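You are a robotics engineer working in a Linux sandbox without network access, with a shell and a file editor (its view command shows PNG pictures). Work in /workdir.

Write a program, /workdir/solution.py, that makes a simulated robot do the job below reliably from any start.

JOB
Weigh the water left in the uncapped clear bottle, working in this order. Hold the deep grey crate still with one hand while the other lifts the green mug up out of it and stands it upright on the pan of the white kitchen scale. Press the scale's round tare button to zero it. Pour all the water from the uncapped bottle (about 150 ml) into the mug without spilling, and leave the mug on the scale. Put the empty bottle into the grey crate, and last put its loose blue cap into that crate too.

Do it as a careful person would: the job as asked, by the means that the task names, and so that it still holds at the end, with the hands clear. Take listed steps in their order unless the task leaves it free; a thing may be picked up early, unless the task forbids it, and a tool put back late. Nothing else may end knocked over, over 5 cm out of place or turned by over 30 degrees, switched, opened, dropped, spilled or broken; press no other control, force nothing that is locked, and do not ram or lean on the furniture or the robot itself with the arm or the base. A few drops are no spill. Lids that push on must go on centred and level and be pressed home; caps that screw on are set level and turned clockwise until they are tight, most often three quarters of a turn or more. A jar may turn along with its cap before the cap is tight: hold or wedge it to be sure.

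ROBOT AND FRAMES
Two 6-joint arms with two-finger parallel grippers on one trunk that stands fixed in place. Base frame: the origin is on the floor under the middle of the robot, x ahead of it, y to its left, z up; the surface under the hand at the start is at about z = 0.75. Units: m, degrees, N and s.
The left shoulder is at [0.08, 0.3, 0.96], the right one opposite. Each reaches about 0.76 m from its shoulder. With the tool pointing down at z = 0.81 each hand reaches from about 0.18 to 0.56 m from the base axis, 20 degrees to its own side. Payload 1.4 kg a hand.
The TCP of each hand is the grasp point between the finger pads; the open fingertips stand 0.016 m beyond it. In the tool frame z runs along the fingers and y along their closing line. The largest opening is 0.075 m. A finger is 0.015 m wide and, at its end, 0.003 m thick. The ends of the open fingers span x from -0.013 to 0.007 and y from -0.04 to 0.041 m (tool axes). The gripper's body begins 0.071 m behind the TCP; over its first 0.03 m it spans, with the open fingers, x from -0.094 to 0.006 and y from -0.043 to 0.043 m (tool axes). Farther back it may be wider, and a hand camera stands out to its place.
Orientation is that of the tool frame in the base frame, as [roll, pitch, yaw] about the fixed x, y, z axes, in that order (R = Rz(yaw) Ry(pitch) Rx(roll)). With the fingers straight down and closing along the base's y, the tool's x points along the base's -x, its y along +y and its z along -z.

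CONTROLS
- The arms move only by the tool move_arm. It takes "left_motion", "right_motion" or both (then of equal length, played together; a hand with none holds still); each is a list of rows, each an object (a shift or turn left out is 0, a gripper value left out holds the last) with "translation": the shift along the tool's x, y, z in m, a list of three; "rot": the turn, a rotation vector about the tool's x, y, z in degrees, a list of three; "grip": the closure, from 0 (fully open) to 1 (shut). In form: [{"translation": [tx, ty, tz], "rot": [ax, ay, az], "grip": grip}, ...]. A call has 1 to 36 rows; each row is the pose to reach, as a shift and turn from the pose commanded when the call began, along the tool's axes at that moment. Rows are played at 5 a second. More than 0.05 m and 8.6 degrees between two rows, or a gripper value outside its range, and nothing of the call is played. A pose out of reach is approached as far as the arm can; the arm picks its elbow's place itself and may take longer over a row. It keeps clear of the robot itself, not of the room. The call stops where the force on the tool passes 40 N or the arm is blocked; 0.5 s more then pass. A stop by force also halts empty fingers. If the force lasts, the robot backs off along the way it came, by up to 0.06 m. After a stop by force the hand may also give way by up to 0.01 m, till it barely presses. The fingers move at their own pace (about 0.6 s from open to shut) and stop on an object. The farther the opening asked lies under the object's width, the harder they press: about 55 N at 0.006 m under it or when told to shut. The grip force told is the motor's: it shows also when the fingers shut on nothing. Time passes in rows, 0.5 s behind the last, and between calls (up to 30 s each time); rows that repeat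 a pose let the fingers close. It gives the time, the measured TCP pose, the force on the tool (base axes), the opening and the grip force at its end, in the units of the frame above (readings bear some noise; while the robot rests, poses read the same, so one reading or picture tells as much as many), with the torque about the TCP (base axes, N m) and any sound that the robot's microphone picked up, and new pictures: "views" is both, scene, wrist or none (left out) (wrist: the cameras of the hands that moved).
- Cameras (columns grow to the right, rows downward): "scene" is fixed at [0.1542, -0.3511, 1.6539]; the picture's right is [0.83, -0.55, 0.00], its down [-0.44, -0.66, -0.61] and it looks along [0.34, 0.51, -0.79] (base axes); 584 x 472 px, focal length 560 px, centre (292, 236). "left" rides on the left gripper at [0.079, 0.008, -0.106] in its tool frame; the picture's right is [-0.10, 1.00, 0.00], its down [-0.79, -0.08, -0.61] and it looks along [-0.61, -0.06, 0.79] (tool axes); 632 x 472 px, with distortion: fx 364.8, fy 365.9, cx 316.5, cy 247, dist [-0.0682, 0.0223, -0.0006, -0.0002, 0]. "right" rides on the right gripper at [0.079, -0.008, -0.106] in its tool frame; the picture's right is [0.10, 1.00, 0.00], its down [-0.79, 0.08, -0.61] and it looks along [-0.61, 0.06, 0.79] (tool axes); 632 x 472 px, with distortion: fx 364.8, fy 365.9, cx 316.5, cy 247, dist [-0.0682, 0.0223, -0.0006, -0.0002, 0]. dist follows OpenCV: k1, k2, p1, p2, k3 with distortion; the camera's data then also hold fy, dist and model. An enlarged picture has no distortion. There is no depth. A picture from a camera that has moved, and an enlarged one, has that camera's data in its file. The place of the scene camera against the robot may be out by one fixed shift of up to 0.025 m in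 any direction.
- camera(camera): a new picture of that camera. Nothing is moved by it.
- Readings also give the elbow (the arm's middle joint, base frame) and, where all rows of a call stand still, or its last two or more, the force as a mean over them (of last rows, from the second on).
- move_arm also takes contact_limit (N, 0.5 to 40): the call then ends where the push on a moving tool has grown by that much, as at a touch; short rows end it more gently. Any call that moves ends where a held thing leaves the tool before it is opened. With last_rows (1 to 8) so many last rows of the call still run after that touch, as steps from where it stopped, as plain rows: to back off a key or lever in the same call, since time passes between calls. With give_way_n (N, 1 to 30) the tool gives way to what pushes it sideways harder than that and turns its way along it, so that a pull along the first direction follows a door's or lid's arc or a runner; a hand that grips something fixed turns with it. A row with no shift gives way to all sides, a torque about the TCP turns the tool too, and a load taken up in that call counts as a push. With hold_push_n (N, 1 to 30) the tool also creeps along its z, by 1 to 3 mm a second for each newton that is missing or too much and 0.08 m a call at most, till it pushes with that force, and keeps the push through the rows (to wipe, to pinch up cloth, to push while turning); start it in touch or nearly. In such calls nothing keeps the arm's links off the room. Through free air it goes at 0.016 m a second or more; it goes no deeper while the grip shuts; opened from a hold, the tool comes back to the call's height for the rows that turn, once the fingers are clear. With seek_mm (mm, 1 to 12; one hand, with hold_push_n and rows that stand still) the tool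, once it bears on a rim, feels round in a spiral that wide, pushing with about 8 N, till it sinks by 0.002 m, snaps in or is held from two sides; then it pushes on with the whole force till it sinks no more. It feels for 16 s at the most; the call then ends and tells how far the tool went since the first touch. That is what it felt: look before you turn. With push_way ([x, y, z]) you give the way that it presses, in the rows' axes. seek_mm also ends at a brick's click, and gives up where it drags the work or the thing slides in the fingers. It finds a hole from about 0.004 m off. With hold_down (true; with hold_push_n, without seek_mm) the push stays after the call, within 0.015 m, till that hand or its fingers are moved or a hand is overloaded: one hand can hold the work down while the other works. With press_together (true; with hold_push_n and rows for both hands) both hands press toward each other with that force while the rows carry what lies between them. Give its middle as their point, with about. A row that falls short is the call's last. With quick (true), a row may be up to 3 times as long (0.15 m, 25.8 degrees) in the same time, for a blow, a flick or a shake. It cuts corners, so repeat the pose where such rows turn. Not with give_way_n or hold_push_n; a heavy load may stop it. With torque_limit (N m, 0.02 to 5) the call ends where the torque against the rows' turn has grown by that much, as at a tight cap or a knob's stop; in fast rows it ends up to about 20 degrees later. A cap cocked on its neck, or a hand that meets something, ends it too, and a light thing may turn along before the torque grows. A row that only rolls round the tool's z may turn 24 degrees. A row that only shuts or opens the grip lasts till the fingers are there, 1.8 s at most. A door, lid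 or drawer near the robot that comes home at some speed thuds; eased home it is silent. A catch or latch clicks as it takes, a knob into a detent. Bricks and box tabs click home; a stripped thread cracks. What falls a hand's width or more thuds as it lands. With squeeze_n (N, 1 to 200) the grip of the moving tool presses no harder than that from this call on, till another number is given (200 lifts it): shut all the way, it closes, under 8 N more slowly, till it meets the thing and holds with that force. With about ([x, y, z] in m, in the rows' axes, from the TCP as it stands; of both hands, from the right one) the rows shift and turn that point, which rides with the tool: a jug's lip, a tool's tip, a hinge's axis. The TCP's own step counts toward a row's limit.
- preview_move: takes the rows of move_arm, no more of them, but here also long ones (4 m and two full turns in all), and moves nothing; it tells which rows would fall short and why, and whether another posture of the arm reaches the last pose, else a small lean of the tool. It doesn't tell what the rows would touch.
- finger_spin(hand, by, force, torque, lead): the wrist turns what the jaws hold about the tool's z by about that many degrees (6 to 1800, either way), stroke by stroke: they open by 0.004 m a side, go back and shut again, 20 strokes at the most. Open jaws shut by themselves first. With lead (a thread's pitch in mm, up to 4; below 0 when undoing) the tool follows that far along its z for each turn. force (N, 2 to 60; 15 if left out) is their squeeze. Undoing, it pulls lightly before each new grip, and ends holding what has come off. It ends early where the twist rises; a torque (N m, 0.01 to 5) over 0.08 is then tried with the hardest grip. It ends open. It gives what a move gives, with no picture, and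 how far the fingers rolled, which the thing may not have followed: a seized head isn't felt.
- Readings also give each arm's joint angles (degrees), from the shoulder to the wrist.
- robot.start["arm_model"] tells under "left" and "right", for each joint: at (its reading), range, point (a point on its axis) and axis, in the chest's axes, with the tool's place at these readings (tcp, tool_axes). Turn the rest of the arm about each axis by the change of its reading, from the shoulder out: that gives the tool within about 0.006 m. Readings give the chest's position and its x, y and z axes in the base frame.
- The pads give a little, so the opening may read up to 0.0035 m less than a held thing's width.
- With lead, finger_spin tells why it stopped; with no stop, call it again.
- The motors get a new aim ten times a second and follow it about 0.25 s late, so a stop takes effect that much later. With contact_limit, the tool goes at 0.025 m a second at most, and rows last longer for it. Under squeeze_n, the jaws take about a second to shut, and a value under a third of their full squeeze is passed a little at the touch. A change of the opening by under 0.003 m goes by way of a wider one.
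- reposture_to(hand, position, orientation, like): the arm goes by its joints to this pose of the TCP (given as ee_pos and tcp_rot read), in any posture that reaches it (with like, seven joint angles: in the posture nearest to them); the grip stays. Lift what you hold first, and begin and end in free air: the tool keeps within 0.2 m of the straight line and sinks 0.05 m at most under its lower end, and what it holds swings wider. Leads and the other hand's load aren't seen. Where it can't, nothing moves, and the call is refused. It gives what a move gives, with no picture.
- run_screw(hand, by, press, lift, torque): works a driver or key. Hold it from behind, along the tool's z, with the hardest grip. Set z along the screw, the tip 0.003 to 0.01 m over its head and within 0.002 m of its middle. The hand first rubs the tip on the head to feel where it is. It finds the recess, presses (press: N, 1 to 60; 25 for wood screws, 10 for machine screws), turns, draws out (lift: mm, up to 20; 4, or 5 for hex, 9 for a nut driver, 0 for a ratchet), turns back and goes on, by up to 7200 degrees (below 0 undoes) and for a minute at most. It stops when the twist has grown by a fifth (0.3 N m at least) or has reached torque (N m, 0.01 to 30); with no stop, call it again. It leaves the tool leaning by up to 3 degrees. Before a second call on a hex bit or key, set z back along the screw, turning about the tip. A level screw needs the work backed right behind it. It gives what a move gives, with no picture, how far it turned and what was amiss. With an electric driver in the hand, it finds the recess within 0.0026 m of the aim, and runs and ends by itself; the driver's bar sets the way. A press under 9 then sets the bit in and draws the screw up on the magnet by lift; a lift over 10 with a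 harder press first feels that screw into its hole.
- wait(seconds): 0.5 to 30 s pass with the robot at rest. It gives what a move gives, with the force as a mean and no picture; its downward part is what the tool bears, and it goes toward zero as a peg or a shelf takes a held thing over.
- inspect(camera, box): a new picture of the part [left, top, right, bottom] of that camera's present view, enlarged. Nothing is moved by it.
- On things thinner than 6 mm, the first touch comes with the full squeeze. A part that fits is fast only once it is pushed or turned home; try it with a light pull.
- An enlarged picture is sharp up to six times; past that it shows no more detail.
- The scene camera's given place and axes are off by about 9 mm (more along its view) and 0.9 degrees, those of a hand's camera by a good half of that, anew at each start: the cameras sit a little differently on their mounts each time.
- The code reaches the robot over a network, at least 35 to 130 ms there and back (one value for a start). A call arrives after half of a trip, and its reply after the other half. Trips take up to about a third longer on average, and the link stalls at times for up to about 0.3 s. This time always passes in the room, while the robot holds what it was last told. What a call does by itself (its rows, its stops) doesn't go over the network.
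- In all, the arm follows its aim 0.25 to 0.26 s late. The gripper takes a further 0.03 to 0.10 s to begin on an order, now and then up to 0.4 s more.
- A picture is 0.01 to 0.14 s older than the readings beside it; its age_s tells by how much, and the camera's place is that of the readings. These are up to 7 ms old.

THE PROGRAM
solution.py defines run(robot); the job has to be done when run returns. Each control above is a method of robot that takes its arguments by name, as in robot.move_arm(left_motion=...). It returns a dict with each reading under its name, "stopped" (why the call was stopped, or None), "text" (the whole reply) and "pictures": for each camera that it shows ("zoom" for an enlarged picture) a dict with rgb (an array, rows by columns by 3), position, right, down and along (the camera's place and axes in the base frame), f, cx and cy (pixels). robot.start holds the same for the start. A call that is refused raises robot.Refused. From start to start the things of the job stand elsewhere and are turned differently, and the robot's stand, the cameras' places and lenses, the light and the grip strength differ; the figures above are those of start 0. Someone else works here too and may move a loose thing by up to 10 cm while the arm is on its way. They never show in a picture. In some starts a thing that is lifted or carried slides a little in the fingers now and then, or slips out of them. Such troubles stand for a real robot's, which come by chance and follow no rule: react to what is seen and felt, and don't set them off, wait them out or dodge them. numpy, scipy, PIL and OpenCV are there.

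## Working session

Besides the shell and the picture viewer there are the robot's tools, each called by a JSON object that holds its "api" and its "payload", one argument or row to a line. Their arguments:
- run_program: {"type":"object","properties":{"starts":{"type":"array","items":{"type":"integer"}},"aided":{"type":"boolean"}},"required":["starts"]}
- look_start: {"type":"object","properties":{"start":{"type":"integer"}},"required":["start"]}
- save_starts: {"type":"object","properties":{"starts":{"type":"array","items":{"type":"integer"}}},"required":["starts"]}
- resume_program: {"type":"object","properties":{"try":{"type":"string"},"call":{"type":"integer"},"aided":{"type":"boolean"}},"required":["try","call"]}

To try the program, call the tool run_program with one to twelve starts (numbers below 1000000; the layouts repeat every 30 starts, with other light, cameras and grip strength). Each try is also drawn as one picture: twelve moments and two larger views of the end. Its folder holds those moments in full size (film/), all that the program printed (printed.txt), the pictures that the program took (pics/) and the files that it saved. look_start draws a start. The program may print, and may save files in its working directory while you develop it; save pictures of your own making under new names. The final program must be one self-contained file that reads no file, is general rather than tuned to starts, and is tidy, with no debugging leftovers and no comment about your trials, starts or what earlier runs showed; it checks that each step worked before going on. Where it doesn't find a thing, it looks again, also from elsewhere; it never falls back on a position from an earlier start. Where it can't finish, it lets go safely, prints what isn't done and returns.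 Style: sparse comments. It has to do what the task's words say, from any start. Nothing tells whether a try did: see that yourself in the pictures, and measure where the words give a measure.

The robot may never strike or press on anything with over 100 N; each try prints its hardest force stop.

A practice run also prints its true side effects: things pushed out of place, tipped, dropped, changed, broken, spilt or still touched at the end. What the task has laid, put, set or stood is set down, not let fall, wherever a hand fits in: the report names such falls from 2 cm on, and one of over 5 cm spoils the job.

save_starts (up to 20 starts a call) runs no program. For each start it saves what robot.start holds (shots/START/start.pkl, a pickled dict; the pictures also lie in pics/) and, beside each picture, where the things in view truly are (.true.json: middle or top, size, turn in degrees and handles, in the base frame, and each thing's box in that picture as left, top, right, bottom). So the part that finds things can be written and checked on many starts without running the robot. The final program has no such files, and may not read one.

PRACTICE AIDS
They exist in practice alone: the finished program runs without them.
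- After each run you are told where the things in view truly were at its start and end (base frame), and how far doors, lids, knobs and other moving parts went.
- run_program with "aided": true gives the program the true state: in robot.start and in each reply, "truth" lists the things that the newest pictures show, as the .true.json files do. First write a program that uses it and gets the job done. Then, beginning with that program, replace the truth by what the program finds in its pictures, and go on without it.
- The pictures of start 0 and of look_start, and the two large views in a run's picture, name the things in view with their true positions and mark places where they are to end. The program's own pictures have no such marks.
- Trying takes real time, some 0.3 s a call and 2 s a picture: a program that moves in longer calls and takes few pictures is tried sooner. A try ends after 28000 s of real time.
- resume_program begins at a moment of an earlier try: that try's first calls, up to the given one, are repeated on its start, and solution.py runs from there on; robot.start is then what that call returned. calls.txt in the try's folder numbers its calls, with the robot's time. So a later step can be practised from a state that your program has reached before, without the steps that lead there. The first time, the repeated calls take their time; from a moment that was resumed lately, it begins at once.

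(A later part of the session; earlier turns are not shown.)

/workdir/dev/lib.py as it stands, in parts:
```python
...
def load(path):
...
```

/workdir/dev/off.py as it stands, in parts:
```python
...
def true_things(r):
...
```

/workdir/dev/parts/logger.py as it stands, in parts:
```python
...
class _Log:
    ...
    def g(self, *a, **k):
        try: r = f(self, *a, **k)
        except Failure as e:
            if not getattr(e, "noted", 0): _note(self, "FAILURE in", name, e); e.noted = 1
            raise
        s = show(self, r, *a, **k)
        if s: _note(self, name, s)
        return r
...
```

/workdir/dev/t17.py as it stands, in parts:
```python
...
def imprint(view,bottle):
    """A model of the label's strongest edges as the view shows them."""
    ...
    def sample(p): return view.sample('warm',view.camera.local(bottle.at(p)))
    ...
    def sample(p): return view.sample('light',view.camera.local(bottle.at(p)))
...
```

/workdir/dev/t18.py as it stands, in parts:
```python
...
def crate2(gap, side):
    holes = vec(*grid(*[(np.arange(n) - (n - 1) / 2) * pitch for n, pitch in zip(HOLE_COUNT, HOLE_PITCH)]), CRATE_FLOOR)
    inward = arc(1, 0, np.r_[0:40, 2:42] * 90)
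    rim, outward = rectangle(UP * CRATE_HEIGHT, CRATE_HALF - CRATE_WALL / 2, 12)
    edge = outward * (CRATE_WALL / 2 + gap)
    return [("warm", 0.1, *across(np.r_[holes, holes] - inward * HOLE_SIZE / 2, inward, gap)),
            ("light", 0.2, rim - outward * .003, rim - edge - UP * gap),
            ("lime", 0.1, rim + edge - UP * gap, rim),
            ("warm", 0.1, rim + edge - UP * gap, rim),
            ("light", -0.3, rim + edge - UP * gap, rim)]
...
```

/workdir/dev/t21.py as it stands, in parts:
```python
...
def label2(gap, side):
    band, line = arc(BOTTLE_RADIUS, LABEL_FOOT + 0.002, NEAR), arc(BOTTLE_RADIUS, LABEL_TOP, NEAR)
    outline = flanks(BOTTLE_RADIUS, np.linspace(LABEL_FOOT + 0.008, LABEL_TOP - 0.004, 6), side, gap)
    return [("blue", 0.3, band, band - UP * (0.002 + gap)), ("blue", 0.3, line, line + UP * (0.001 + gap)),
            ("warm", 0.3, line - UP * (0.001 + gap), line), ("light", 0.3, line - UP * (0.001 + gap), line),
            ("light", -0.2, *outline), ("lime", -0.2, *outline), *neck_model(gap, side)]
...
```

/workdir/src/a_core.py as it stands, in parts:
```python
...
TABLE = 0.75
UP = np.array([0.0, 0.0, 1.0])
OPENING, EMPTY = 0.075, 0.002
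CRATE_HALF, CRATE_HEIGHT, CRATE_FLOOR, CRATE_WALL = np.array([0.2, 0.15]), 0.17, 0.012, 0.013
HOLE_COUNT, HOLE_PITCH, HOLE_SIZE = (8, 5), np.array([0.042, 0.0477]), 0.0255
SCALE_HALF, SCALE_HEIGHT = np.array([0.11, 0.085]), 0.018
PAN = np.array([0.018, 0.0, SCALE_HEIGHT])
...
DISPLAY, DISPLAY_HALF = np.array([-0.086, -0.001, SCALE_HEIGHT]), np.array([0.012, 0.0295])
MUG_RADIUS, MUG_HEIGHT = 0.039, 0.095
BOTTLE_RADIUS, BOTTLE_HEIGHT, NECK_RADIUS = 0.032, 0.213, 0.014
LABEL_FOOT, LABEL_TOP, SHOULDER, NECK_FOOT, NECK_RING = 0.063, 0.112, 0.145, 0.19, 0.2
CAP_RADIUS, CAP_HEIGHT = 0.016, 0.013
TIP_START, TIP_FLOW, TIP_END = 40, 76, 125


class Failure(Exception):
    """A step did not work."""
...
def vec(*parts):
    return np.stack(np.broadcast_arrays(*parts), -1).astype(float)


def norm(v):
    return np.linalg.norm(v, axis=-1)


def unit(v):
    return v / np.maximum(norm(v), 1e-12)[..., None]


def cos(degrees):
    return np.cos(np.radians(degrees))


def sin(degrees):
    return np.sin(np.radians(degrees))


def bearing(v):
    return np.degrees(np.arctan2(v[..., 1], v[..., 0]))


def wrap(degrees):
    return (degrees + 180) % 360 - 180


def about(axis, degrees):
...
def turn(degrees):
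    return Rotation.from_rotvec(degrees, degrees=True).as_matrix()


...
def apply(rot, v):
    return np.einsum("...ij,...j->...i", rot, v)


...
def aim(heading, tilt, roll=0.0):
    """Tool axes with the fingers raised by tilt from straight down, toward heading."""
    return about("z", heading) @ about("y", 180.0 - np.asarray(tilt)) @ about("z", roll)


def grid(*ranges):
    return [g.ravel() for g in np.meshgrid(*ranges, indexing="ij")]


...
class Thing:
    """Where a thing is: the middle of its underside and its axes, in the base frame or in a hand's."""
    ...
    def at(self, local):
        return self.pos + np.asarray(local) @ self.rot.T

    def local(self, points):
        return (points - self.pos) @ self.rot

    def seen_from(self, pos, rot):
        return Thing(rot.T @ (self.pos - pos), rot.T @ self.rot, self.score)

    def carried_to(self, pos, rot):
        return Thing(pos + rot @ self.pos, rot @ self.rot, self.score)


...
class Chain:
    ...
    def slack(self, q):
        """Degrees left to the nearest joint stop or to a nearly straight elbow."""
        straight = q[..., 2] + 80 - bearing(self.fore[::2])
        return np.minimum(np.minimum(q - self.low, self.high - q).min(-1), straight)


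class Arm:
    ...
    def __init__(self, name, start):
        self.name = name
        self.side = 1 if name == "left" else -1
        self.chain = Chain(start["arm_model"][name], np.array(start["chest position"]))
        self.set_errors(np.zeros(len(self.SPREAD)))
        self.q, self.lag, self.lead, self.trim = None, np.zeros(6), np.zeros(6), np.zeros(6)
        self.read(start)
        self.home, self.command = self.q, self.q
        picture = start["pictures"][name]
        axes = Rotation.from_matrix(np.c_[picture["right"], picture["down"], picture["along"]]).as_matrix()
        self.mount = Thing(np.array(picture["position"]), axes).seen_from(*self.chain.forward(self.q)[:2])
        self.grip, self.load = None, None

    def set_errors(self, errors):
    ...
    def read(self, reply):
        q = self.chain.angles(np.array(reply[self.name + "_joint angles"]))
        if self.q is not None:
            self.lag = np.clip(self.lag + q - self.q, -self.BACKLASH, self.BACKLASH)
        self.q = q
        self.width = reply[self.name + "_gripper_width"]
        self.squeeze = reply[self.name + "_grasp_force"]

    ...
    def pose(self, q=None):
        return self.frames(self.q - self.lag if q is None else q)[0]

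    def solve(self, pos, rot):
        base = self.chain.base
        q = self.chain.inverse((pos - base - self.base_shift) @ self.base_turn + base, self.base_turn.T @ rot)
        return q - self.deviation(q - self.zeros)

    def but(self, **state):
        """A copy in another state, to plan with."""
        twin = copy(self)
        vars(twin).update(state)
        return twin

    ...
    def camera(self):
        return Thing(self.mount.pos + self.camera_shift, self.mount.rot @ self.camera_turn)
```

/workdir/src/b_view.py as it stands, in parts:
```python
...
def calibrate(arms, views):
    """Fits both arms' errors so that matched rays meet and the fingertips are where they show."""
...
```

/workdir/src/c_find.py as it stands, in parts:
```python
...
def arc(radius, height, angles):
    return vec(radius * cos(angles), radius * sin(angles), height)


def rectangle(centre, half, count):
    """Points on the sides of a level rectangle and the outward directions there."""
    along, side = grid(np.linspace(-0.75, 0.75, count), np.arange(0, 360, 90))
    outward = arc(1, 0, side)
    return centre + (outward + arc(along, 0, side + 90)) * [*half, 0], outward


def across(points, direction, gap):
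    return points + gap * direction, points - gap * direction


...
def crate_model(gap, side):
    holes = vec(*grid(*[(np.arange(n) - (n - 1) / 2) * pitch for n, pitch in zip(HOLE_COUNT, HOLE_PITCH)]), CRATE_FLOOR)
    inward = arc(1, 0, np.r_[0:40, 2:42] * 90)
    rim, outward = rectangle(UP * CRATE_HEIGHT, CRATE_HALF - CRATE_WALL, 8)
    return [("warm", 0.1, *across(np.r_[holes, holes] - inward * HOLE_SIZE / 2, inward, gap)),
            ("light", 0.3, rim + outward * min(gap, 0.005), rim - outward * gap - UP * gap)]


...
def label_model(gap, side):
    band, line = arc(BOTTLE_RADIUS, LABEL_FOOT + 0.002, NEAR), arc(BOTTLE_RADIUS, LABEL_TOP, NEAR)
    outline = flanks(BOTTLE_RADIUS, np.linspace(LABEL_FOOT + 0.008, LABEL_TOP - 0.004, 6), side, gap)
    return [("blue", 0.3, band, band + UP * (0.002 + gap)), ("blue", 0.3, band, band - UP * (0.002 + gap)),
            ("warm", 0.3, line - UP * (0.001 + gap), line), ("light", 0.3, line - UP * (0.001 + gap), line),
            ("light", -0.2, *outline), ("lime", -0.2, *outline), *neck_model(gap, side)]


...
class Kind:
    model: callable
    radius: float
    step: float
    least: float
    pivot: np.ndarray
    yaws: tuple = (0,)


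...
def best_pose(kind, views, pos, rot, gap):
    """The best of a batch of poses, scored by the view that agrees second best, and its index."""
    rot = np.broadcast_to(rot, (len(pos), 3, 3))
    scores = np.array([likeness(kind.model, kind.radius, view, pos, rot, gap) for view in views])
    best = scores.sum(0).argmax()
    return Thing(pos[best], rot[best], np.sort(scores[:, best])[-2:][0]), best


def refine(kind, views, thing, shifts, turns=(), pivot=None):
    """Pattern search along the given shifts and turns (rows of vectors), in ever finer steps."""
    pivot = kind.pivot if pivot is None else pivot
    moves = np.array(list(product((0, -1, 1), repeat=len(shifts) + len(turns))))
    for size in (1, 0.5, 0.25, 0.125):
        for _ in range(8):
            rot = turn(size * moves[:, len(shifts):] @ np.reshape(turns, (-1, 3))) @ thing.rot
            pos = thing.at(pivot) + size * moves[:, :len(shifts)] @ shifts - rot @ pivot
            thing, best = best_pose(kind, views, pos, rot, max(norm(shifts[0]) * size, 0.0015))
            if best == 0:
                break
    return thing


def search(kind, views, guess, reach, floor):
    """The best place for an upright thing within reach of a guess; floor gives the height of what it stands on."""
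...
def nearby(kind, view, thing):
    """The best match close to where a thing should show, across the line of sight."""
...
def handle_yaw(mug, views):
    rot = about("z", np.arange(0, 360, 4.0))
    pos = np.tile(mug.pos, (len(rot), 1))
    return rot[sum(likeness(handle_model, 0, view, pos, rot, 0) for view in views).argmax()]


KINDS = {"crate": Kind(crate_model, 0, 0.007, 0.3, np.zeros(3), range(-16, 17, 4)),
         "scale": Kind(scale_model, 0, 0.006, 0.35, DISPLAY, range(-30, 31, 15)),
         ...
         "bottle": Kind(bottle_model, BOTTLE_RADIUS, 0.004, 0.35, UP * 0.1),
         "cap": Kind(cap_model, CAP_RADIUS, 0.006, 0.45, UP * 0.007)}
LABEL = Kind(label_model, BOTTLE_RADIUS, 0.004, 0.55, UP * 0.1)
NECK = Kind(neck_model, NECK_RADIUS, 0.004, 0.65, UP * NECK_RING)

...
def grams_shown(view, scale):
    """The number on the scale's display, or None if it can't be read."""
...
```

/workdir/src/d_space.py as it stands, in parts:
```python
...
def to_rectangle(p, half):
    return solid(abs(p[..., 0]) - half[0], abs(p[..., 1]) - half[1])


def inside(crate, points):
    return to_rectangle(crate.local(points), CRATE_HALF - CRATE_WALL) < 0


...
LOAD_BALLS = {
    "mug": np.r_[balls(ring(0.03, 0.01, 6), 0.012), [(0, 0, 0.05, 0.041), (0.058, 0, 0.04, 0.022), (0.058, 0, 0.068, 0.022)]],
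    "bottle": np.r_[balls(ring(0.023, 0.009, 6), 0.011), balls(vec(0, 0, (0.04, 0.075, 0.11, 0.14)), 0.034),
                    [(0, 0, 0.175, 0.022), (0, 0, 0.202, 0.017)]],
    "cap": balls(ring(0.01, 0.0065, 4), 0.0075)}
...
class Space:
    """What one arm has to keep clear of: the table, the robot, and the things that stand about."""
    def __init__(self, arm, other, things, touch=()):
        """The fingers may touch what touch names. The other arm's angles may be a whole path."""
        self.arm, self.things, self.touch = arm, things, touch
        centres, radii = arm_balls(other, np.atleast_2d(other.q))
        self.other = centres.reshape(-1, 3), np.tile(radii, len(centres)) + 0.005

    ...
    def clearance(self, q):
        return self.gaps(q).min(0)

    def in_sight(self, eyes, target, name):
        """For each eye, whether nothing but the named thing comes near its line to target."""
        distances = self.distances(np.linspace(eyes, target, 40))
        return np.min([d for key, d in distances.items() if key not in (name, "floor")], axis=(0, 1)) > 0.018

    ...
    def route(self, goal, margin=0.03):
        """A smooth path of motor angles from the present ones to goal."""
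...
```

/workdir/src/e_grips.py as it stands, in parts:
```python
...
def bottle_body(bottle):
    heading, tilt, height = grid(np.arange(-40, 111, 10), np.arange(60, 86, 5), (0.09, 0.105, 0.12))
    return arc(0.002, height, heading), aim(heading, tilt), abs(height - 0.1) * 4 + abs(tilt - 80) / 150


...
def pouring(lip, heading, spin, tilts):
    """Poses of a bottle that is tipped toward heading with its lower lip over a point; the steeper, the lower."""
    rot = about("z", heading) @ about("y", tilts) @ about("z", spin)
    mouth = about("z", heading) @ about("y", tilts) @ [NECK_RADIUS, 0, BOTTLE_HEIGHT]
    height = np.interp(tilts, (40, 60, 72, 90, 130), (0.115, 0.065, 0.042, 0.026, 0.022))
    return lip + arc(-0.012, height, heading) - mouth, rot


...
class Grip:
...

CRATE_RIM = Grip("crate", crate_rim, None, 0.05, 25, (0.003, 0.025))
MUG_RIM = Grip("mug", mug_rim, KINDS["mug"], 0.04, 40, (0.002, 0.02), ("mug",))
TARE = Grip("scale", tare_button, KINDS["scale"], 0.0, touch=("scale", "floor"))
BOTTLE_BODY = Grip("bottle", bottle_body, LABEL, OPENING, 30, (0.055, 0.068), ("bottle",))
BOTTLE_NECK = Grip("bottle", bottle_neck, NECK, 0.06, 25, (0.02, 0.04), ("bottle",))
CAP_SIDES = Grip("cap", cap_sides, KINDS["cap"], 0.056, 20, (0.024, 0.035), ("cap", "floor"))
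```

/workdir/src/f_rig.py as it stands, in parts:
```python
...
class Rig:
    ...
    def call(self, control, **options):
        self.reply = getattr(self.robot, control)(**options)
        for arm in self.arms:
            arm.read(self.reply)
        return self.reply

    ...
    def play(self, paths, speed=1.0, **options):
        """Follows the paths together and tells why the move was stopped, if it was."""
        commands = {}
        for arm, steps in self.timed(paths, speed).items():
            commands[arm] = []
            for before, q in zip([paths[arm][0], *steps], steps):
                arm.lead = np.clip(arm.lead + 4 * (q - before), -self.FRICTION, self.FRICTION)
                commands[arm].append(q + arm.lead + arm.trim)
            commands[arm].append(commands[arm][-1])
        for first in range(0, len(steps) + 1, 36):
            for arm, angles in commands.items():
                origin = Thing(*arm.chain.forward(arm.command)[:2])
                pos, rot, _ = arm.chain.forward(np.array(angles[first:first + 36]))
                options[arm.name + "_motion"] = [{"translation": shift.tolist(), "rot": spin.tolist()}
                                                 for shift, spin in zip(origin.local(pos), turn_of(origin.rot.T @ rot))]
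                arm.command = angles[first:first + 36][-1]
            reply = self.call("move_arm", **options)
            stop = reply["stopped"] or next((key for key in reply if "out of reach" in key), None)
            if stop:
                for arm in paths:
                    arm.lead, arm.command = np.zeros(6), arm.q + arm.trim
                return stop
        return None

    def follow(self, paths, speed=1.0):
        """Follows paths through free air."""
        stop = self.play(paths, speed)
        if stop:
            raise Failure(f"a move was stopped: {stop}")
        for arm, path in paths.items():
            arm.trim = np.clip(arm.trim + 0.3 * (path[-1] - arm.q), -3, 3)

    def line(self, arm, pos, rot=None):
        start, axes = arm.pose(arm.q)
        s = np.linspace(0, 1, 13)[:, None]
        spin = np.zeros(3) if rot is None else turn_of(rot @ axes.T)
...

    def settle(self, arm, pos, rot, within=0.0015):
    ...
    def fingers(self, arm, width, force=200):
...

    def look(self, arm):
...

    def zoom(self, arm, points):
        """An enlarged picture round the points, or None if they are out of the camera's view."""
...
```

```bash
cd /workdir; python - <<'EOF'
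import re
def sub(path, old, new):
    s=open(path).read(); assert s.count(old)==1,(path,old,s.count(old)); open(path,'w').write(s.replace(old,new))
c='src/c_find.py'
sub(c,'''    rim, outward = rectangle(UP * CRATE_HEIGHT, CRATE_HALF - CRATE_WALL, 8)
    return [("warm", 0.1, *across(np.r_[holes, holes] - inward * HOLE_SIZE / 2, inward, gap)),
            ("light", 0.3, rim + outward * min(gap, 0.005), rim - outward * gap - UP * gap)]
''','''    rim, outward = rectangle(UP * CRATE_HEIGHT, CRATE_HALF - CRATE_WALL / 2, 12)
    beyond, within = across(rim - UP * gap, outward, CRATE_WALL / 2 + gap)
    return [("warm", 0.1, *across(np.r_[holes, holes] - inward * HOLE_SIZE / 2, inward, gap)),
            ("light", 0.2, rim - outward * 0.003, within), ("warm", 0.1, beyond, rim)]
''')
sub(c,'''    return [("blue", 0.3, band, band + UP * (0.002 + gap)), ("blue", 0.3, band, band - UP * (0.002 + gap)),
''','''    return [("blue", 0.3, band, band - UP * (0.002 + gap)), ("blue", 0.3, line, line + UP * (0.001 + gap)),
''')
sub(c,'''    model: callable
    radius: float
    step: float
    least: float
    pivot: np.ndarray
    yaws: tuple = (0,)
''','''    """How a thing is sought: its radius if it is round, the search's step, the least score and the point to turn about."""
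    model: callable
    radius: float
    step: float
    least: float
    pivot: np.ndarray
    yaws: tuple = (0,)
''')
sub(c,'''def refine(kind, views, thing, shifts, turns=(), pivot=None):
    """Pattern search along the given shifts and turns (rows of vectors), in ever finer steps."""
    pivot = kind.pivot if pivot is None else pivot
''','''def refine(kind, views, thing, shifts, turns=()):
    """Pattern search along the given shifts and turns (rows of vectors), in ever finer steps."""
''')
sub(c,"pos = thing.at(pivot) + size * moves[:, :len(shifts)] @ shifts - rot @ pivot","pos = thing.at(kind.pivot) + size * moves[:, :len(shifts)] @ shifts - rot @ kind.pivot")
sub(c,'''KINDS = {"crate": Kind(crate_model, 0, 0.007, 0.3,''','''def imprint(view, bottle):
    """A kind whose model is the pattern of edges that the view shows on the bottle's label."""
    heights = np.arange(LABEL_FOOT - 0.002, LABEL_TOP + 0.003, 0.0005)
    height, angle = grid(heights, bearing(bottle.local(view.camera.pos)) + np.arange(-60, 60, 1.5))
    points, ways = arc(BOTTLE_RADIUS, height, angle), np.array([arc(1, 0, angle + 90), arc(0, 1, angle)])
    ahead, behind = (view.sample("light", view.camera.local(bottle.at(side))) for side in across(points, ways, 0.0007))
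    slope = (np.nan_to_num(ahead - behind)[..., None] * ways).sum(0)
    strength = norm(slope).reshape(len(heights), -1)
    peaks = ((strength == cv2.dilate(strength, np.ones((5, 5)))) & (strength > 0.2)).ravel()
    if peaks.sum() < 20:
        raise Failure("the bottle's label does not show between the fingers")
    pairs = lambda gap, side: [("light", 0.2, *across(points[peaks], unit(slope[peaks]), gap / 2))]
    return Kind(pairs, 0, 0.002, 0.4, bottle.local(view.hand[0]))


def track(kind, view, bottle):
    """Where a held bottle is now; it can slide and turn in the plane between the fingers."""
    closing = view.hand[1][:, 1]
    slide, depth, angle = grid(np.arange(-0.044, 0.03, 0.002), np.arange(-0.009, 0.01, 0.003), np.arange(-39, 40, 3))
    rot = turn(angle[:, None] * closing) @ bottle.rot
    pos = view.hand[0] + depth[:, None] * np.cross(closing, bottle.rot[:, 2]) - apply(rot, kind.pivot - vec(0, 0, slide))
    bottle = best_pose(kind, [view], pos, rot, 0.0024)[0]
    turns = [closing * 2, bottle.rot[:, 2] * 2, np.cross(closing, bottle.rot[:, 2])]
    return refine(kind, [view], bottle, view.hand[1].T * kind.step, turns)


KINDS = {"crate": Kind(crate_model, 0, 0.007, 0.25,''')
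sub(c,'Kind(cap_model, CAP_RADIUS, 0.006, 0.45,','Kind(cap_model, CAP_RADIUS, 0.006, 0.48,')
sub(c,'LABEL = Kind(label_model, BOTTLE_RADIUS, 0.004, 0.55,','LABEL = Kind(label_model, BOTTLE_RADIUS, 0.004, 0.62,')
sub(c,'NECK = Kind(neck_model, NECK_RADIUS, 0.004, 0.65,','NECK = Kind(neck_model, NECK_RADIUS, 0.004, 0.85,')

d='src/d_space.py'
sub(d,"np.tile(radii, len(centres)) + 0.005","np.tile(radii, len(centres)) + arm.berth")
a='src/a_core.py'
sub(a,"        self.grip, self.load = None, None\n","        self.grip, self.load, self.berth = None, None, 0.012\n")
sub(a,"TIP_START, TIP_FLOW, TIP_END = 40, 76, 125\n","WATER_GRAMS = 150\nTIPS = (40, 60, 76, 87, 93, 99, 105, 111, 124)\n")

e='src/e_grips.py'
sub(e,"grid(np.arange(-40, 111, 10), np.arange(60, 86, 5), (0.09, 0.105, 0.12))","grid(np.arange(-40, 111, 10), np.arange(60, 86, 5), (0.085, 0.095, 0.105, 0.12))")
sub(e,"abs(height - 0.1) * 4 + abs(tilt - 80) / 150","height * 12 - 1 + abs(tilt - 80) / 150")
sub(e,"lip + arc(-0.012, height, heading)","lip + arc(-0.017, height, heading)")
sub(e,'LABEL, OPENING, 30,','LABEL, OPENING, 45,')
sub(e,'CRATE_RIM = Grip("crate", crate_rim, None,','CRATE_RIM = Grip("crate", crate_rim, KINDS["crate"],')

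f='src/f_rig.py'
sub(f,"commands[arm].append(q + arm.lead + arm.trim)","commands[arm].append(np.clip(q + arm.lead + arm.trim, arm.chain.low + 0.5, arm.chain.high - 0.5))")
sub(f,'''            stop = reply["stopped"] or next((key for key in reply if "out of reach" in key), None)
            if stop:
                for arm in paths:
                    arm.lead, arm.command = np.zeros(6), arm.q + arm.trim
''','''            stop = reply["stopped"] or next((reply[key] for key in reply if "out of reach" in key), None)
            if stop:
                for arm in paths:
                    arm.lead, arm.command = np.zeros(6), arm.q + arm.trim
                    arm.berth += 0.01 * ("other arm" in stop)
''')
EOF
cat > src/g_hands.py <<'EOF'


# ---------------------------------------------------------------- handling things

class Handler(Rig):
    """Keeps track of where the things stand, and looks at, picks up and sets down one of them."""
    # Poses of the left hand, mirrored for the right: x, y, z, heading, tilt, roll.
    SURVEY = [(0.41, 0.36, 1.04, -55, 33, 0), (0.34, 0.28, 1.04, 0, 15, 0), (0.23, 0.27, 1.05, -35, 27, -45),
              (0.22, 0.24, 1.04, -15, 18, -10), (0.48, 0.21, 1.06, -35, 25, -75), (0.37, 0.20, 1.05, 35, 25, 75),
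              (0.41, 0.15, 1.05, -50, 28, 75), (0.25, 0.16, 1.12, -30, 30, -5), (0.32, 0.11, 1.04, 30, 28, 0),
              (0.37, 0.08, 1.04, -15, 25, -5)]
    REST = (0.28, 0.33, 1.06, -30, 22, 0)

    def __init__(self, robot):
        super().__init__(robot)
        self.things, self.label = {}, None

    def lookout(self, arm, x, y, z, heading, tilt, roll):
        return arm.solve(vec(x, y * arm.side, z), aim(heading * arm.side, tilt, roll * arm.side))

    def resting(self, arm):
        return arm.but(q=self.lookout(arm, *self.REST))

    def other(self, arm):
        return self.right if arm.side > 0 else self.left

    def space(self, arm, touch=(), other=None):
        things = {name: thing for name, thing in self.things.items() if not arm.load or name != arm.grip.name}
        return Space(arm, other or self.other(arm), things, touch)

    def travel(self, arm, goal):
        if abs(goal - arm.q).max() > 1.5:
            self.follow({arm: self.space(arm).route(goal)}, 0.8 if arm.load else 1.0)

    def rest(self, arm):
        self.travel(arm, self.resting(arm).q)

    def slide(self, arm, pos, rot=None, speed=0.5):
        self.follow({arm: self.line(arm, pos, rot)}, speed)

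    def rise(self, arm):
        """Takes a low hand straight up, tilting it only as far as its wrist needs."""
        pos, rot = arm.pose(arm.q)
        if pos[2] < TABLE + 0.25:
            places = np.linspace(pos, vec(pos[0], pos[1], TABLE + 0.28), 13)
            excess = np.maximum(arm.solve(places, rot)[:, 3] - arm.chain.high[3] + 6, 0)
            across_arm = arc(1, 0, arm.q[0] + 90)
            self.play({arm: arm.solve(places, turn(-excess[:, None] * across_arm) @ rot)}, 0.7)

    def survey(self):
        views = []
        for poses in zip(self.SURVEY[::-1], self.SURVEY):
            self.follow({arm: np.linspace(arm.q, self.lookout(arm, *pose), 13) for arm, pose in zip(self.arms, poses)})
            views += [self.look(arm) for arm in self.arms]
        return views

    def lift(self, pos):
        """How far a thing that stands at pos has to rise to be free."""
        return UP * np.where(inside(self.things["crate"], pos), CRATE_HEIGHT + 0.01, 0.05)[..., None]

    def floor(self, pos):
        """The height of the surface that a small thing stands on at pos."""
        on_scale = to_rectangle(self.things["scale"].local(pos), SCALE_HALF) < 0
        return TABLE + SCALE_HEIGHT * on_scale + CRATE_FLOOR * inside(self.things["crate"], pos)

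    def spot(self, name, views, reach):
        """Seeks a thing in the views, around where it was last known to be."""
        kind = KINDS[name]
        found = search(kind, views, self.things[name], reach, self.floor if kind.radius else lambda pos: TABLE)
        if name == "mug":
            found.rot = handle_yaw(found, views)
        if found.score > kind.least:
            self.things[name] = found
        return found.score > kind.least

    def confirm(self, arm, name, kind=None):
        """Whether the hand's camera shows a thing close to where it should be."""
        kind, view, thing = kind or KINDS[name], self.look(arm), self.things[name]
        if name == "crate":
            return norm(search(kind, [view], thing, 0.11, lambda pos: TABLE).pos - thing.pos) < 0.015
        found = nearby(kind, view, thing)
        if found.score > 0.8 * kind.least:
            self.things[name] = found
        return found.score > 0.8 * kind.least

    def viewpoints(self, arm, name, other=None):
        """Motor angles from which the arm's camera shows a thing, the best first, each from another side."""
        target, space = self.things[name].at(KINDS[name].pivot), self.space(arm, other=other)
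        distances = (0.44, 0.5) if name == "crate" else (0.34, 0.41, 0.48)
        heading, tilt, roll, distance = grid(np.arange(-90, 91, 15), np.arange(0, 41, 10), (-60, 0, 60), distances)
        rot = aim(heading, tilt, roll)
        eye = target - distance[:, None] * (rot @ vec(-sin(19), 0, cos(19)))
        pos, side, steepness = eye - rot @ arm.camera.pos, bearing(eye - target), unit(eye - target)[:, 2]
        merit = space.merit([pos], rot) + steepness - distance - norm(pos - arm.pose()[0])
        merit -= 2 * ~space.in_sight(eye, target, name)
        merit[pos[:, 2] < TABLE + 0.26] = -np.inf
        for _ in range(4):
            best = merit.argmax()
            if merit[best] > -np.inf:
                yield arm.solve(pos[best], rot[best])
            merit[abs(wrap(side - side[best])) < 30] = -np.inf

    def find(self, arm, name, reach=0.13):
        """Looks at a thing from above, from ever other sides, till two views agree on it."""
        self.rise(arm)
        views = []
        for q in self.viewpoints(arm, name):
            self.travel(arm, q)
            views.append(self.look(arm))
            if len(views) > 1 and self.spot(name, views, reach):
                return
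        raise Failure(f"the {name} is not to be seen")

    def grips(self, arm, grip, thing=None, other=None):
        """The candidates for a grip: poses and merits."""
        thing = thing or self.things[grip.name]
        offset, rot, cost = grip.candidates(thing)
        pos, back = thing.pos + offset, grip.back(rot)
        space = self.space(arm.but(width=grip.opening), grip.touch, other)
        space.things[grip.name] = thing
        lifted = [pos + self.lift(thing.pos)] if grip.name in LOAD_BALLS else []
        return pos, rot, space.merit([pos, pos + back / 2, pos + back, *lifted], rot) - cost

    def choose(self, arm, grip, onward):
        """The best grip, given the merit of what follows from it."""
        pos, rot, merit = self.grips(arm, grip)
        best, most = None, -np.inf
        for i in np.argsort(-merit):
            if merit[i] + 1 <= most:
                break
            total = merit[i] + onward(pos[i], rot[i])
            if total > most:
                best, most = i, total
        if best is None:
            raise Failure(f"the {arm.name} hand has no way to the {grip.name}")
        return pos[best], rot[best]

    def approach(self, arm, grip, onward):
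        """Brings the hand to the start of its way in, with the thing in fresh view, and tells the pose of the grip."""
        self.fingers(arm, grip.opening)
        watcher, steady = self.other(arm) if grip is CRATE_RIM else arm, False
        for _ in range(4):
            pos, rot = self.choose(arm, grip, onward)
            before = self.things[grip.name].pos
            self.travel(arm, arm.solve(pos + grip.back(rot), rot))
            if self.confirm(watcher, grip.name, grip.close_up) or steady:
                arm.grip = grip
                return pos + self.things[grip.name].pos - before, rot
            self.find(watcher, grip.name)
            if watcher is not arm:
                self.rest(watcher)
            steady = norm(self.things[grip.name].pos - before) < 0.006
        raise Failure(f"the {grip.name} does not stay in one place")

    def take(self, arm, grip, onward):
        """Closes the fingers on a thing and tells where it is in the hand."""
        pos, rot = self.approach(arm, grip, onward)
        self.settle(arm, pos + grip.back(rot), rot, 0.0025)
        self.slide(arm, pos, rot, 0.4)
        self.settle(arm, pos, rot)
        held = self.things[grip.name].seen_from(*arm.pose())
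        self.fingers(arm, 0, grip.force)
        if not grip.widths[0] < arm.width < grip.widths[1]:
            raise Failure(f"the fingers missed the {grip.name}")
        return held

    def pick(self, arm, grip, onward):
        """Takes and lifts a thing; onward gives the merit of what follows for a place of it in the hand."""
        held = self.take(arm, grip, lambda pos, rot: onward(self.things[grip.name].seen_from(pos, rot)))
        if grip is BOTTLE_BODY:
            self.label = imprint(self.look(arm), held.carried_to(*arm.pose()))
        arm.load = held
        self.slide(arm, arm.pose(arm.q)[0] + self.lift(self.things.pop(grip.name).pos))
        self.check_load(arm)

    def check_load(self, arm):
        """Makes sure that the fingers still hold their thing, and tells whether its place in them is known."""
        if arm.width < EMPTY:
            raise Failure(f"the {arm.grip.name} has slipped out")
        view = self.look(arm)
        if arm.grip is BOTTLE_BODY:
            bottle = track(self.label, view, arm.load.carried_to(*view.hand))
            if bottle.score < self.label.least:
                return False
            arm.load = bottle.seen_from(*view.hand)
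        return True

    def let_go(self, arm):
        """Opens the fingers and backs out of the grip."""
        if arm.grip:
            grip, (pos, rot) = arm.grip, arm.pose(arm.q)
            if arm.load:
                thing = arm.load.carried_to(pos, rot)
                self.things[grip.name] = Thing(vec(*thing.pos[:2], self.floor(thing.pos)), about("z", thing.yaw))
            arm.grip = arm.load = None
            self.fingers(arm, grip.opening)
            self.play({arm: self.line(arm, pos + grip.back(rot))}, 0.5)

    def placings(self, arm, grip, held, spots, other=None):
        """The candidates for standing a held thing on one of the spots (x, y, z, cost): poses and merits."""
        index, yaw = grid(np.arange(len(spots)), np.arange(0, 360, 10))
        rot = about("z", yaw) @ held.rot.T
        pos = spots[index, :3] - rot @ held.pos
        space = self.space(arm.but(width=grip.opening, grip=grip, load=held), grip.touch, other)
        merit = space.merit([pos + UP * 0.03, pos + self.lift(spots[index, :3])], rot)
        space.arm.load = None
        return pos, rot, merit + space.merit([pos, pos + grip.back(rot)], rot) - 1 - spots[index, 3]

    def press_down(self, arm, pos, rot, lag):
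        """Lowers the hand to pos and, if need be, past it, till it lags behind its aim by that much."""
        self.slide(arm, pos + UP * 0.015, rot, 0.4)
        self.settle(arm, pos + UP * 0.015, rot, 0.002)
        steps = pos + UP * np.arange(0.015, -0.03, -0.004)[:, None]
        for above, below in zip(steps, steps[1:]):
            if self.play({arm: arm.solve(np.array([above, below]), rot)}) or arm.pose(arm.q)[0][2] - below[2] > lag:
                return
        raise Failure(f"the {arm.name} hand meets nothing where it should")

    def put(self, arm, spots):
        grip = arm.grip
        for _ in range(3):
            held = arm.load
            pos, rot, merit = self.placings(arm, grip, held, spots)
            best = merit.argmax()
            if merit[best] == -np.inf:
                raise Failure(f"there is no room to set the {grip.name} down")
            place = held.carried_to(pos[best], rot[best])
            self.travel(arm, arm.solve(pos[best] + self.lift(place.pos), rot[best]))
            self.check_load(arm)
            if norm(arm.load.pos - held.pos) < 0.008:
                break
        rot = place.rot @ arm.load.rot.T
        self.press_down(arm, place.pos - rot @ arm.load.pos, rot, 0.004)
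        self.let_go(arm)
        if not self.confirm(arm, grip.name, grip.close_up):
            self.find(arm, grip.name)
EOF
cat > src/h_job.py <<'EOF'


# ---------------------------------------------------------------- the job

class Job(Handler):
    # Where each thing is sought first: x, y and reach.
    REGIONS = {"crate": (0.5, 0.22, 0.17), "scale": (0.47, -0.05, 0.2), "mug": (0.48, 0.2, 0.2),
               "bottle": (0.45, -0.2, 0.22), "cap": (0.52, -0.2, 0.24)}

    def __init__(self, robot):
        super().__init__(robot)
        self.zeroed, self.emptied, self.grams = False, False, None
        self.steps = [("stand the mug on the scale", self.stand_mug, self.on_pan),
                      ("zero the scale", self.tare, lambda: self.zeroed),
                      ("pour the water into the mug", self.pour, lambda: self.emptied),
                      ("read the water's weight", self.weigh, lambda: self.grams is not None),
                      ("put the bottle into the crate", self.stow_bottle, lambda: self.in_crate("bottle")),
                      ("put the cap into the crate", self.stow_cap, lambda: self.in_crate("cap"))]

    def orient(self):
        """Looks round with both hands, calibrates the arms on those pictures and finds the things in them."""
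        for arm in self.arms:
            self.fingers(arm, OPENING)
            self.rise(arm)
        views = self.survey()
        calibrate(self.arms, views)
        for name, (x, y, reach) in self.REGIONS.items():
            thing = self.things.setdefault(name, Thing(vec(x, y, TABLE), np.eye(3)))
            if not self.spot(name, views, reach):
                arm = self.left if thing.pos[1] > 0 else self.right
                self.rest(self.other(arm))
                self.find(arm, name, reach)
                self.rest(arm)

    def pan_spots(self):
        x, y = grid(*[(-0.018, 0, 0.018)] * 2)
        return np.c_[self.things["scale"].at(PAN + vec(x, y, 0)), np.hypot(x, y) * 12]

    def table_spots(self, name):
        """Places on the table round the scale that are no nearer to the table's edge than the crate is."""
        edge, outward = rectangle(np.zeros(3), SCALE_HALF, 5)
        spots = np.concatenate([self.things["scale"].at(edge + outward * gap) for gap in (0.045, 0.075)])
        spots = spots[self.things["crate"].local(spots)[:, 0] > KINDS[name].radius - CRATE_HALF[0]]
        spots = spots[~inside(self.things["crate"], spots)]
        return np.c_[spots[:, :2], np.tile([TABLE, 0], (len(spots), 1))]

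    def crate_spots(self):
        x, y = grid(*[np.linspace(-1, 1, n) * (half - CRATE_WALL - 0.058) for half, n in zip(CRATE_HALF, (7, 6))])
        return np.c_[self.things["crate"].at(vec(x, y, CRATE_FLOOR)), 0 * x]

    def on_pan(self):
        mug = self.things.get("mug")
        return mug and abs(self.things["scale"].local(mug.pos) - PAN)[:2].max() < 0.036

    def in_crate(self, name):
        return name in self.things and inside(self.things["crate"], self.things[name].pos)

    def withdraw(self, arm):
        self.let_go(arm)
        self.rest(arm)

    def carry(self, arm, grip, spots):
        self.pick(arm, grip, lambda held: self.placings(arm, grip, held, spots)[2].max())
        self.put(arm, spots)

    def stand_mug(self):
        left, right = self.arms

        def hold_merit(pos, rot):
            holding = right.but(q=right.solve(pos, rot), width=CRATE_WALL)
            on_pan = [Thing(spot[:3], self.things["mug"].rot) for spot in self.pan_spots()[::2]]
            placing = max(self.grips(left, MUG_RIM, mug, holding)[2].max() for mug in on_pan)
            return 0.7 * self.grips(left, MUG_RIM, other=holding)[2].max() + 0.3 * max(placing, -3)

        def pan_merit(held, other):
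            return self.placings(left, MUG_RIM, held, self.pan_spots(), other)[2].max()

        if self.in_crate("mug"):
            self.take(right, CRATE_RIM, hold_merit)
        self.pick(left, MUG_RIM, lambda held: max(pan_merit(held, right), pan_merit(held, self.resting(right)) - 4))
        if pan_merit(left.load, right) == -np.inf:
            self.withdraw(right)
        self.put(left, self.pan_spots())
        self.withdraw(left)
        self.withdraw(right)

    def read_display(self, arm):
        """Reads the scale from where the hand is and, if that fails, from elsewhere."""
        scale = self.things["scale"]
        for q in (arm.q, *self.viewpoints(arm, "scale")):
            self.travel(arm, q)
            view = self.zoom(arm, scale.at(DISPLAY + vec(*grid((-0.025, 0.025), (-0.075, 0.045)), 0)))
            grams = view and grams_shown(view, nearby(KINDS["scale"], view, scale))
            if grams is not None:
                self.rest(arm)
                return grams
        raise Failure("the scale's display can't be read")

    def tare(self):
        if not self.confirm(self.right, "bottle"):
            self.find(self.right, "bottle")
            self.rest(self.right)
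        arm = max(self.arms, key=lambda arm: self.grips(arm, TARE)[2].max())
        self.press_down(arm, *self.approach(arm, TARE, lambda pos, rot: 1), 0.009)
        self.withdraw(arm)
        self.zeroed = self.on_pan() and self.read_display(self.right) == 0

    def tipping(self, held, heading, spin, tilts):
        """The hand's poses that tip the bottle over the mug."""
        pos, rot = pouring(self.things["mug"].at(UP * MUG_HEIGHT), heading, spin, tilts)
        return pos - rot @ held.rot.T @ held.pos, rot @ held.rot.T

    def best_tipping(self, held):
        """The merit of the best way to tip the bottle over the mug, its heading, and the bottle's spin."""
        heading, spin = grid(np.arange(0, 360, 15), np.arange(0, 360, 15))
        pos, rot = self.tipping(held, heading, spin, np.linspace(TIPS[0], TIPS[-1], 7)[:, None])
        merit = self.space(self.right.but(width=2 * BOTTLE_RADIUS, grip=BOTTLE_BODY, load=held)).merit(pos, rot)
        return merit.max(), heading[merit.argmax()], spin[merit.argmax()]

    def pour(self):
        left, right = self.arms

        def path(first, last):
            return right.solve(*self.tipping(right.load, heading, spin, np.linspace(first, last, 13)))

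        def watch_mug():
            for q in self.viewpoints(left, "mug", right.but(q=np.r_[path(TIPS[0], TIPS[-1])[::2], [right.q]])):
                self.travel(left, q)
                if self.confirm(left, "mug"):
                    return
            raise Failure("the mug is not where it was")

        self.pick(right, BOTTLE_BODY, lambda held: self.best_tipping(held)[0])
        merit, heading, spin = self.best_tipping(right.load)
        if merit == -np.inf:
            raise Failure("the right arm has no way to tip the bottle over the mug")
        watch_mug()
        self.travel(right, path(TIPS[0], TIPS[1])[0])
        if not self.confirm(left, "mug"):
            watch_mug()
        tilt = TIPS[0]
        try:
            for goal in TIPS[1:]:
                tracked = self.check_load(right)
                ahead = path(tilt, min(goal, TIPS[-1] - 6))
                if not tracked or right.chain.slack(ahead).min() < 1 or self.space(right).clearance(ahead).min() < 0:
                    raise Failure("the bottle has slid too far in the fingers")
                if tilt == TIPS[2]:
                    self.settle(right, *right.pose(ahead[0]), 0.003)
                self.follow({right: np.r_[[right.q], path(tilt, goal)[2:]]}, np.clip((goal - tilt) / 36, 0.16, 0.7))
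                tilt = goal
            self.call("wait", seconds=3)
            self.check_load(right)
            self.emptied = right.load.carried_to(*right.pose()).lean > TIPS[-1] - 9
        finally:
            self.play({right: np.r_[[right.q], path(tilt, TIPS[0])[1:]]}, 0.7)
        self.rest(left)
        spots = self.table_spots("bottle")
        spots[:, 3] = [1 - self.grips(right.but(load=None), BOTTLE_NECK, Thing(spot[:3], np.eye(3)))[2].max() for spot in spots]
        self.put(right, spots)
        self.rise(right)

    def weigh(self):
        self.rest(self.right)
        self.grams = self.read_display(self.right)

    def stow_bottle(self):
        self.carry(self.right, BOTTLE_NECK, self.crate_spots())

    def stow_cap(self):
        left, right = self.arms

        def left_merit(pos):
            return self.grips(left, CAP_SIDES, Thing(pos, np.eye(3)), self.resting(right))[2].max()

        if left_merit(self.things["cap"].pos) < -1.5:
            spots = self.table_spots("cap")
            spots[:, 3] = [1 - left_merit(spot[:3]) for spot in spots]
            self.carry(right, CAP_SIDES, spots)
        self.withdraw(right)
        self.carry(left, CAP_SIDES, self.crate_spots())
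        self.withdraw(left)

    def work(self):
        self.orient()
        for words, step, done in self.steps:
            if not done():
                step()
                if not done():
                    raise Failure(f"the try to {words} did not work")

    def free(self, arm):
        """Sets down what the hand carries, lets go and takes the hand out of the way."""
        self.call("wait", seconds=1)
        if arm.load and arm.width > EMPTY:
            self.put(arm, np.r_[self.table_spots(arm.grip.name), self.crate_spots()])
        self.let_go(arm)
        self.rise(arm)
        if self.things:
            self.rest(arm)

    def abandon(self, arm):
        """Lowers what the hand carries where it is, and lets go."""
        if arm.load:
            foot = arm.load.carried_to(*arm.pose()).pos
            self.play({arm: self.line(arm, arm.pose()[0] - UP * (foot[2] - self.floor(foot)))}, 0.3, contact_limit=12)
        self.let_go(arm)
        self.rise(arm)

    def attempt(self, action, *arguments):
        try:
            action(*arguments)
            return True
        except (Failure, self.robot.Refused) as trouble:
            print(f"Trouble: {trouble}.")
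            return False


def run(robot):
    job = Job(robot)
    for _ in range(7):
        if job.attempt(job.work):
            print(f"Done. The water in the mug weighs {job.grams} g.")
            if job.grams < 0.9 * WATER_GRAMS:
                print("That is less than the bottle should have held; some water may have missed the mug.")
            return
        for arm in (*job.arms, job.left):
            job.attempt(job.free, arm)
        for arm in job.arms:
            if arm.grip:
                job.attempt(job.abandon, arm)
    print("Not done: " + "; ".join(words for words, _, done in job.steps if not done()) + ".")
EOF
cat > dev/t22.py <<'EOF'
from dev.off import *
class J(Job):
    def __init__(s): s.things={}
for run in sys.argv[1:]:
    L,arms,V=survey(run);V=[v for v in V if v.i>0][:20];T={}
    for v in V: T.update(true_things(v.reply))
    c=[t for n,k,r in L for t in r.get('truth') or [] if t['name']=='spare crate'][0];T['crate']=Thing(vec(*c.get('centre',c.get('top'))[:2],TABLE),about('z',float(c['yaw'])))
    j=J();o=[];t0=time.time()
    for name,(x,y,reach) in j.REGIONS.items():
        j.things[name]=Thing(vec(x,y,TABLE),np.eye(3));ok=j.spot(name,V,reach);t=j.things[name]
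        o.append(f"{name} {t.score:.2f} {np.round((t.pos-T[name].pos)[:2]*1000).astype(int)}"+(f" y{wrap(t.yaw-T[name].yaw):.0f}" if name in('crate','scale','mug') else ''))
    print(run[5:],' | '.join(o),'%.0fs'%(time.time()-t0))
EOF
python -m dev.t22 runs/011* runs/006*
```

```text
011_start1 crate 0.35 [-5 -3] y0 | scale 0.61 [-3  0] y0 | mug 0.50 [-3 -1] y0 | bottle 0.72 [-1  0] | cap 0.82 [-3  0] 4s
011_start10 crate 0.35 [-2 -3] y0 | scale 0.63 [-1 -1] y-0 | mug 0.60 [-1  1] y-4 | bottle 0.71 [-1 -1] | cap 0.78 [-3  0] 4s
011_start17 crate 0.44 [-1 -1] y0 | scale 0.61 [-2 -1] y-0 | mug 0.65 [0 0] y0 | bottle 0.67 [-1 -2] | cap 0.74 [-3  0] 4s
011_start2 crate 0.35 [-1 -3] y-0 | scale 0.66 [0 0] y-0 | mug 0.62 [1 0] y0 | bottle 0.73 [ 1 -1] | cap 0.84 [-3  0] 4s
011_start3 crate 0.44 [-1 -3] y0 | scale 0.63 [0 1] y0 | mug 0.66 [ 0 -1] y0 | bottle 0.67 [1 1] | cap 0.75 [-1  1] 4s
011_start5 crate 0.43 [-3 -3] y-0 | scale 0.60 [-1  0] y-0 | mug 0.61 [-1 -1] y4 | bottle 0.68 [0 0] | cap 0.81 [-1  0] 4s
011_start6 crate 0.44 [ 1 -2] y-0 | scale 0.61 [0 0] y-0 | mug 0.60 [ 1 -2] y-4 | bottle 0.67 [-2 -1] | cap 0.72 [ 0 -1] 4s
011_start8 crate 0.39 [ 0 -3] y0 | scale 0.62 [0 1] y-0 | mug 0.61 [ 0 -1] y0 | bottle 0.59 [1 0] | cap 0.78 [ 1 -1] 4s
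006_start0 crate 0.41 [-2 -3] y0 | scale 0.67 [0 0] y0 | mug 0.60 [-2 -1] y0 | bottle 0.68 [ 0 -1] | cap 0.84 [-1  0] 4s
006_start10 crate 0.38 [-1 -3] y0 | scale 0.66 [-1 -1] y-0 | mug 0.63 [0 0] y-4 | bottle 0.70 [-1 -1] | cap 0.79 [-2  0] 4s
006_start12 crate 0.43 [-1 -2] y-0 | scale 0.71 [ 0 -1] y-0 | mug 0.67 [ 0 -1] y0 | bottle 0.71 [1 0] | cap 0.87 [-1 -1] 4s
006_start15 crate 0.43 [-4 -3] y-0 | scale 0.70 [-2  0] y-0 | mug 0.60 [-2 -1] y0 | bottle 0.64 [-1  0] | cap 0.81 [-4  1] 4s
006_start17 crate 0.43 [-1 -2] y0 | scale 0.58 [-1 -2] y-1 | mug 0.64 [0 0] y0 | bottle 0.67 [-1 -3] | cap 0.72 [-3  0] 4s
006_start18 crate 0.36 [-2 -3] y0 | scale 0.65 [ 1 -1] y-0 | mug 0.58 [ 0 -1] y0 | bottle 0.50 [ 2 -1] | cap 0.82 [ 1 -1] 5s
006_start3 crate 0.44 [-1 -2] y0 | scale 0.63 [0 1] y0 | mug 0.64 [0 0] y0 | bottle 0.66 [-1  0] | cap 0.80 [-2  1] 4s
006_start6 crate 0.43 [ 0 -3] y-0 | scale 0.63 [ 0 -1] y-0 | mug 0.61 [ 1 -2] y0 | bottle 0.69 [ 0 -1] | cap 0.76 [ 0 -1] 4s
006_start7 crate 0.40 [ 0 -3] y0 | scale 0.65 [1 1] y-0 | mug 0.60 [ 0 -1] y0 | bottle 0.67 [2 0] | cap 0.80 [2 1] 4s
006_start8 crate 0.38 [ 1 -3] y0 | scale 0.59 [ 1 -1] y0 | mug 0.58 [ 0 -1] y0 | bottle 0.65 [ 0 -1] | cap 0.79 [ 2 -2] 4s
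```

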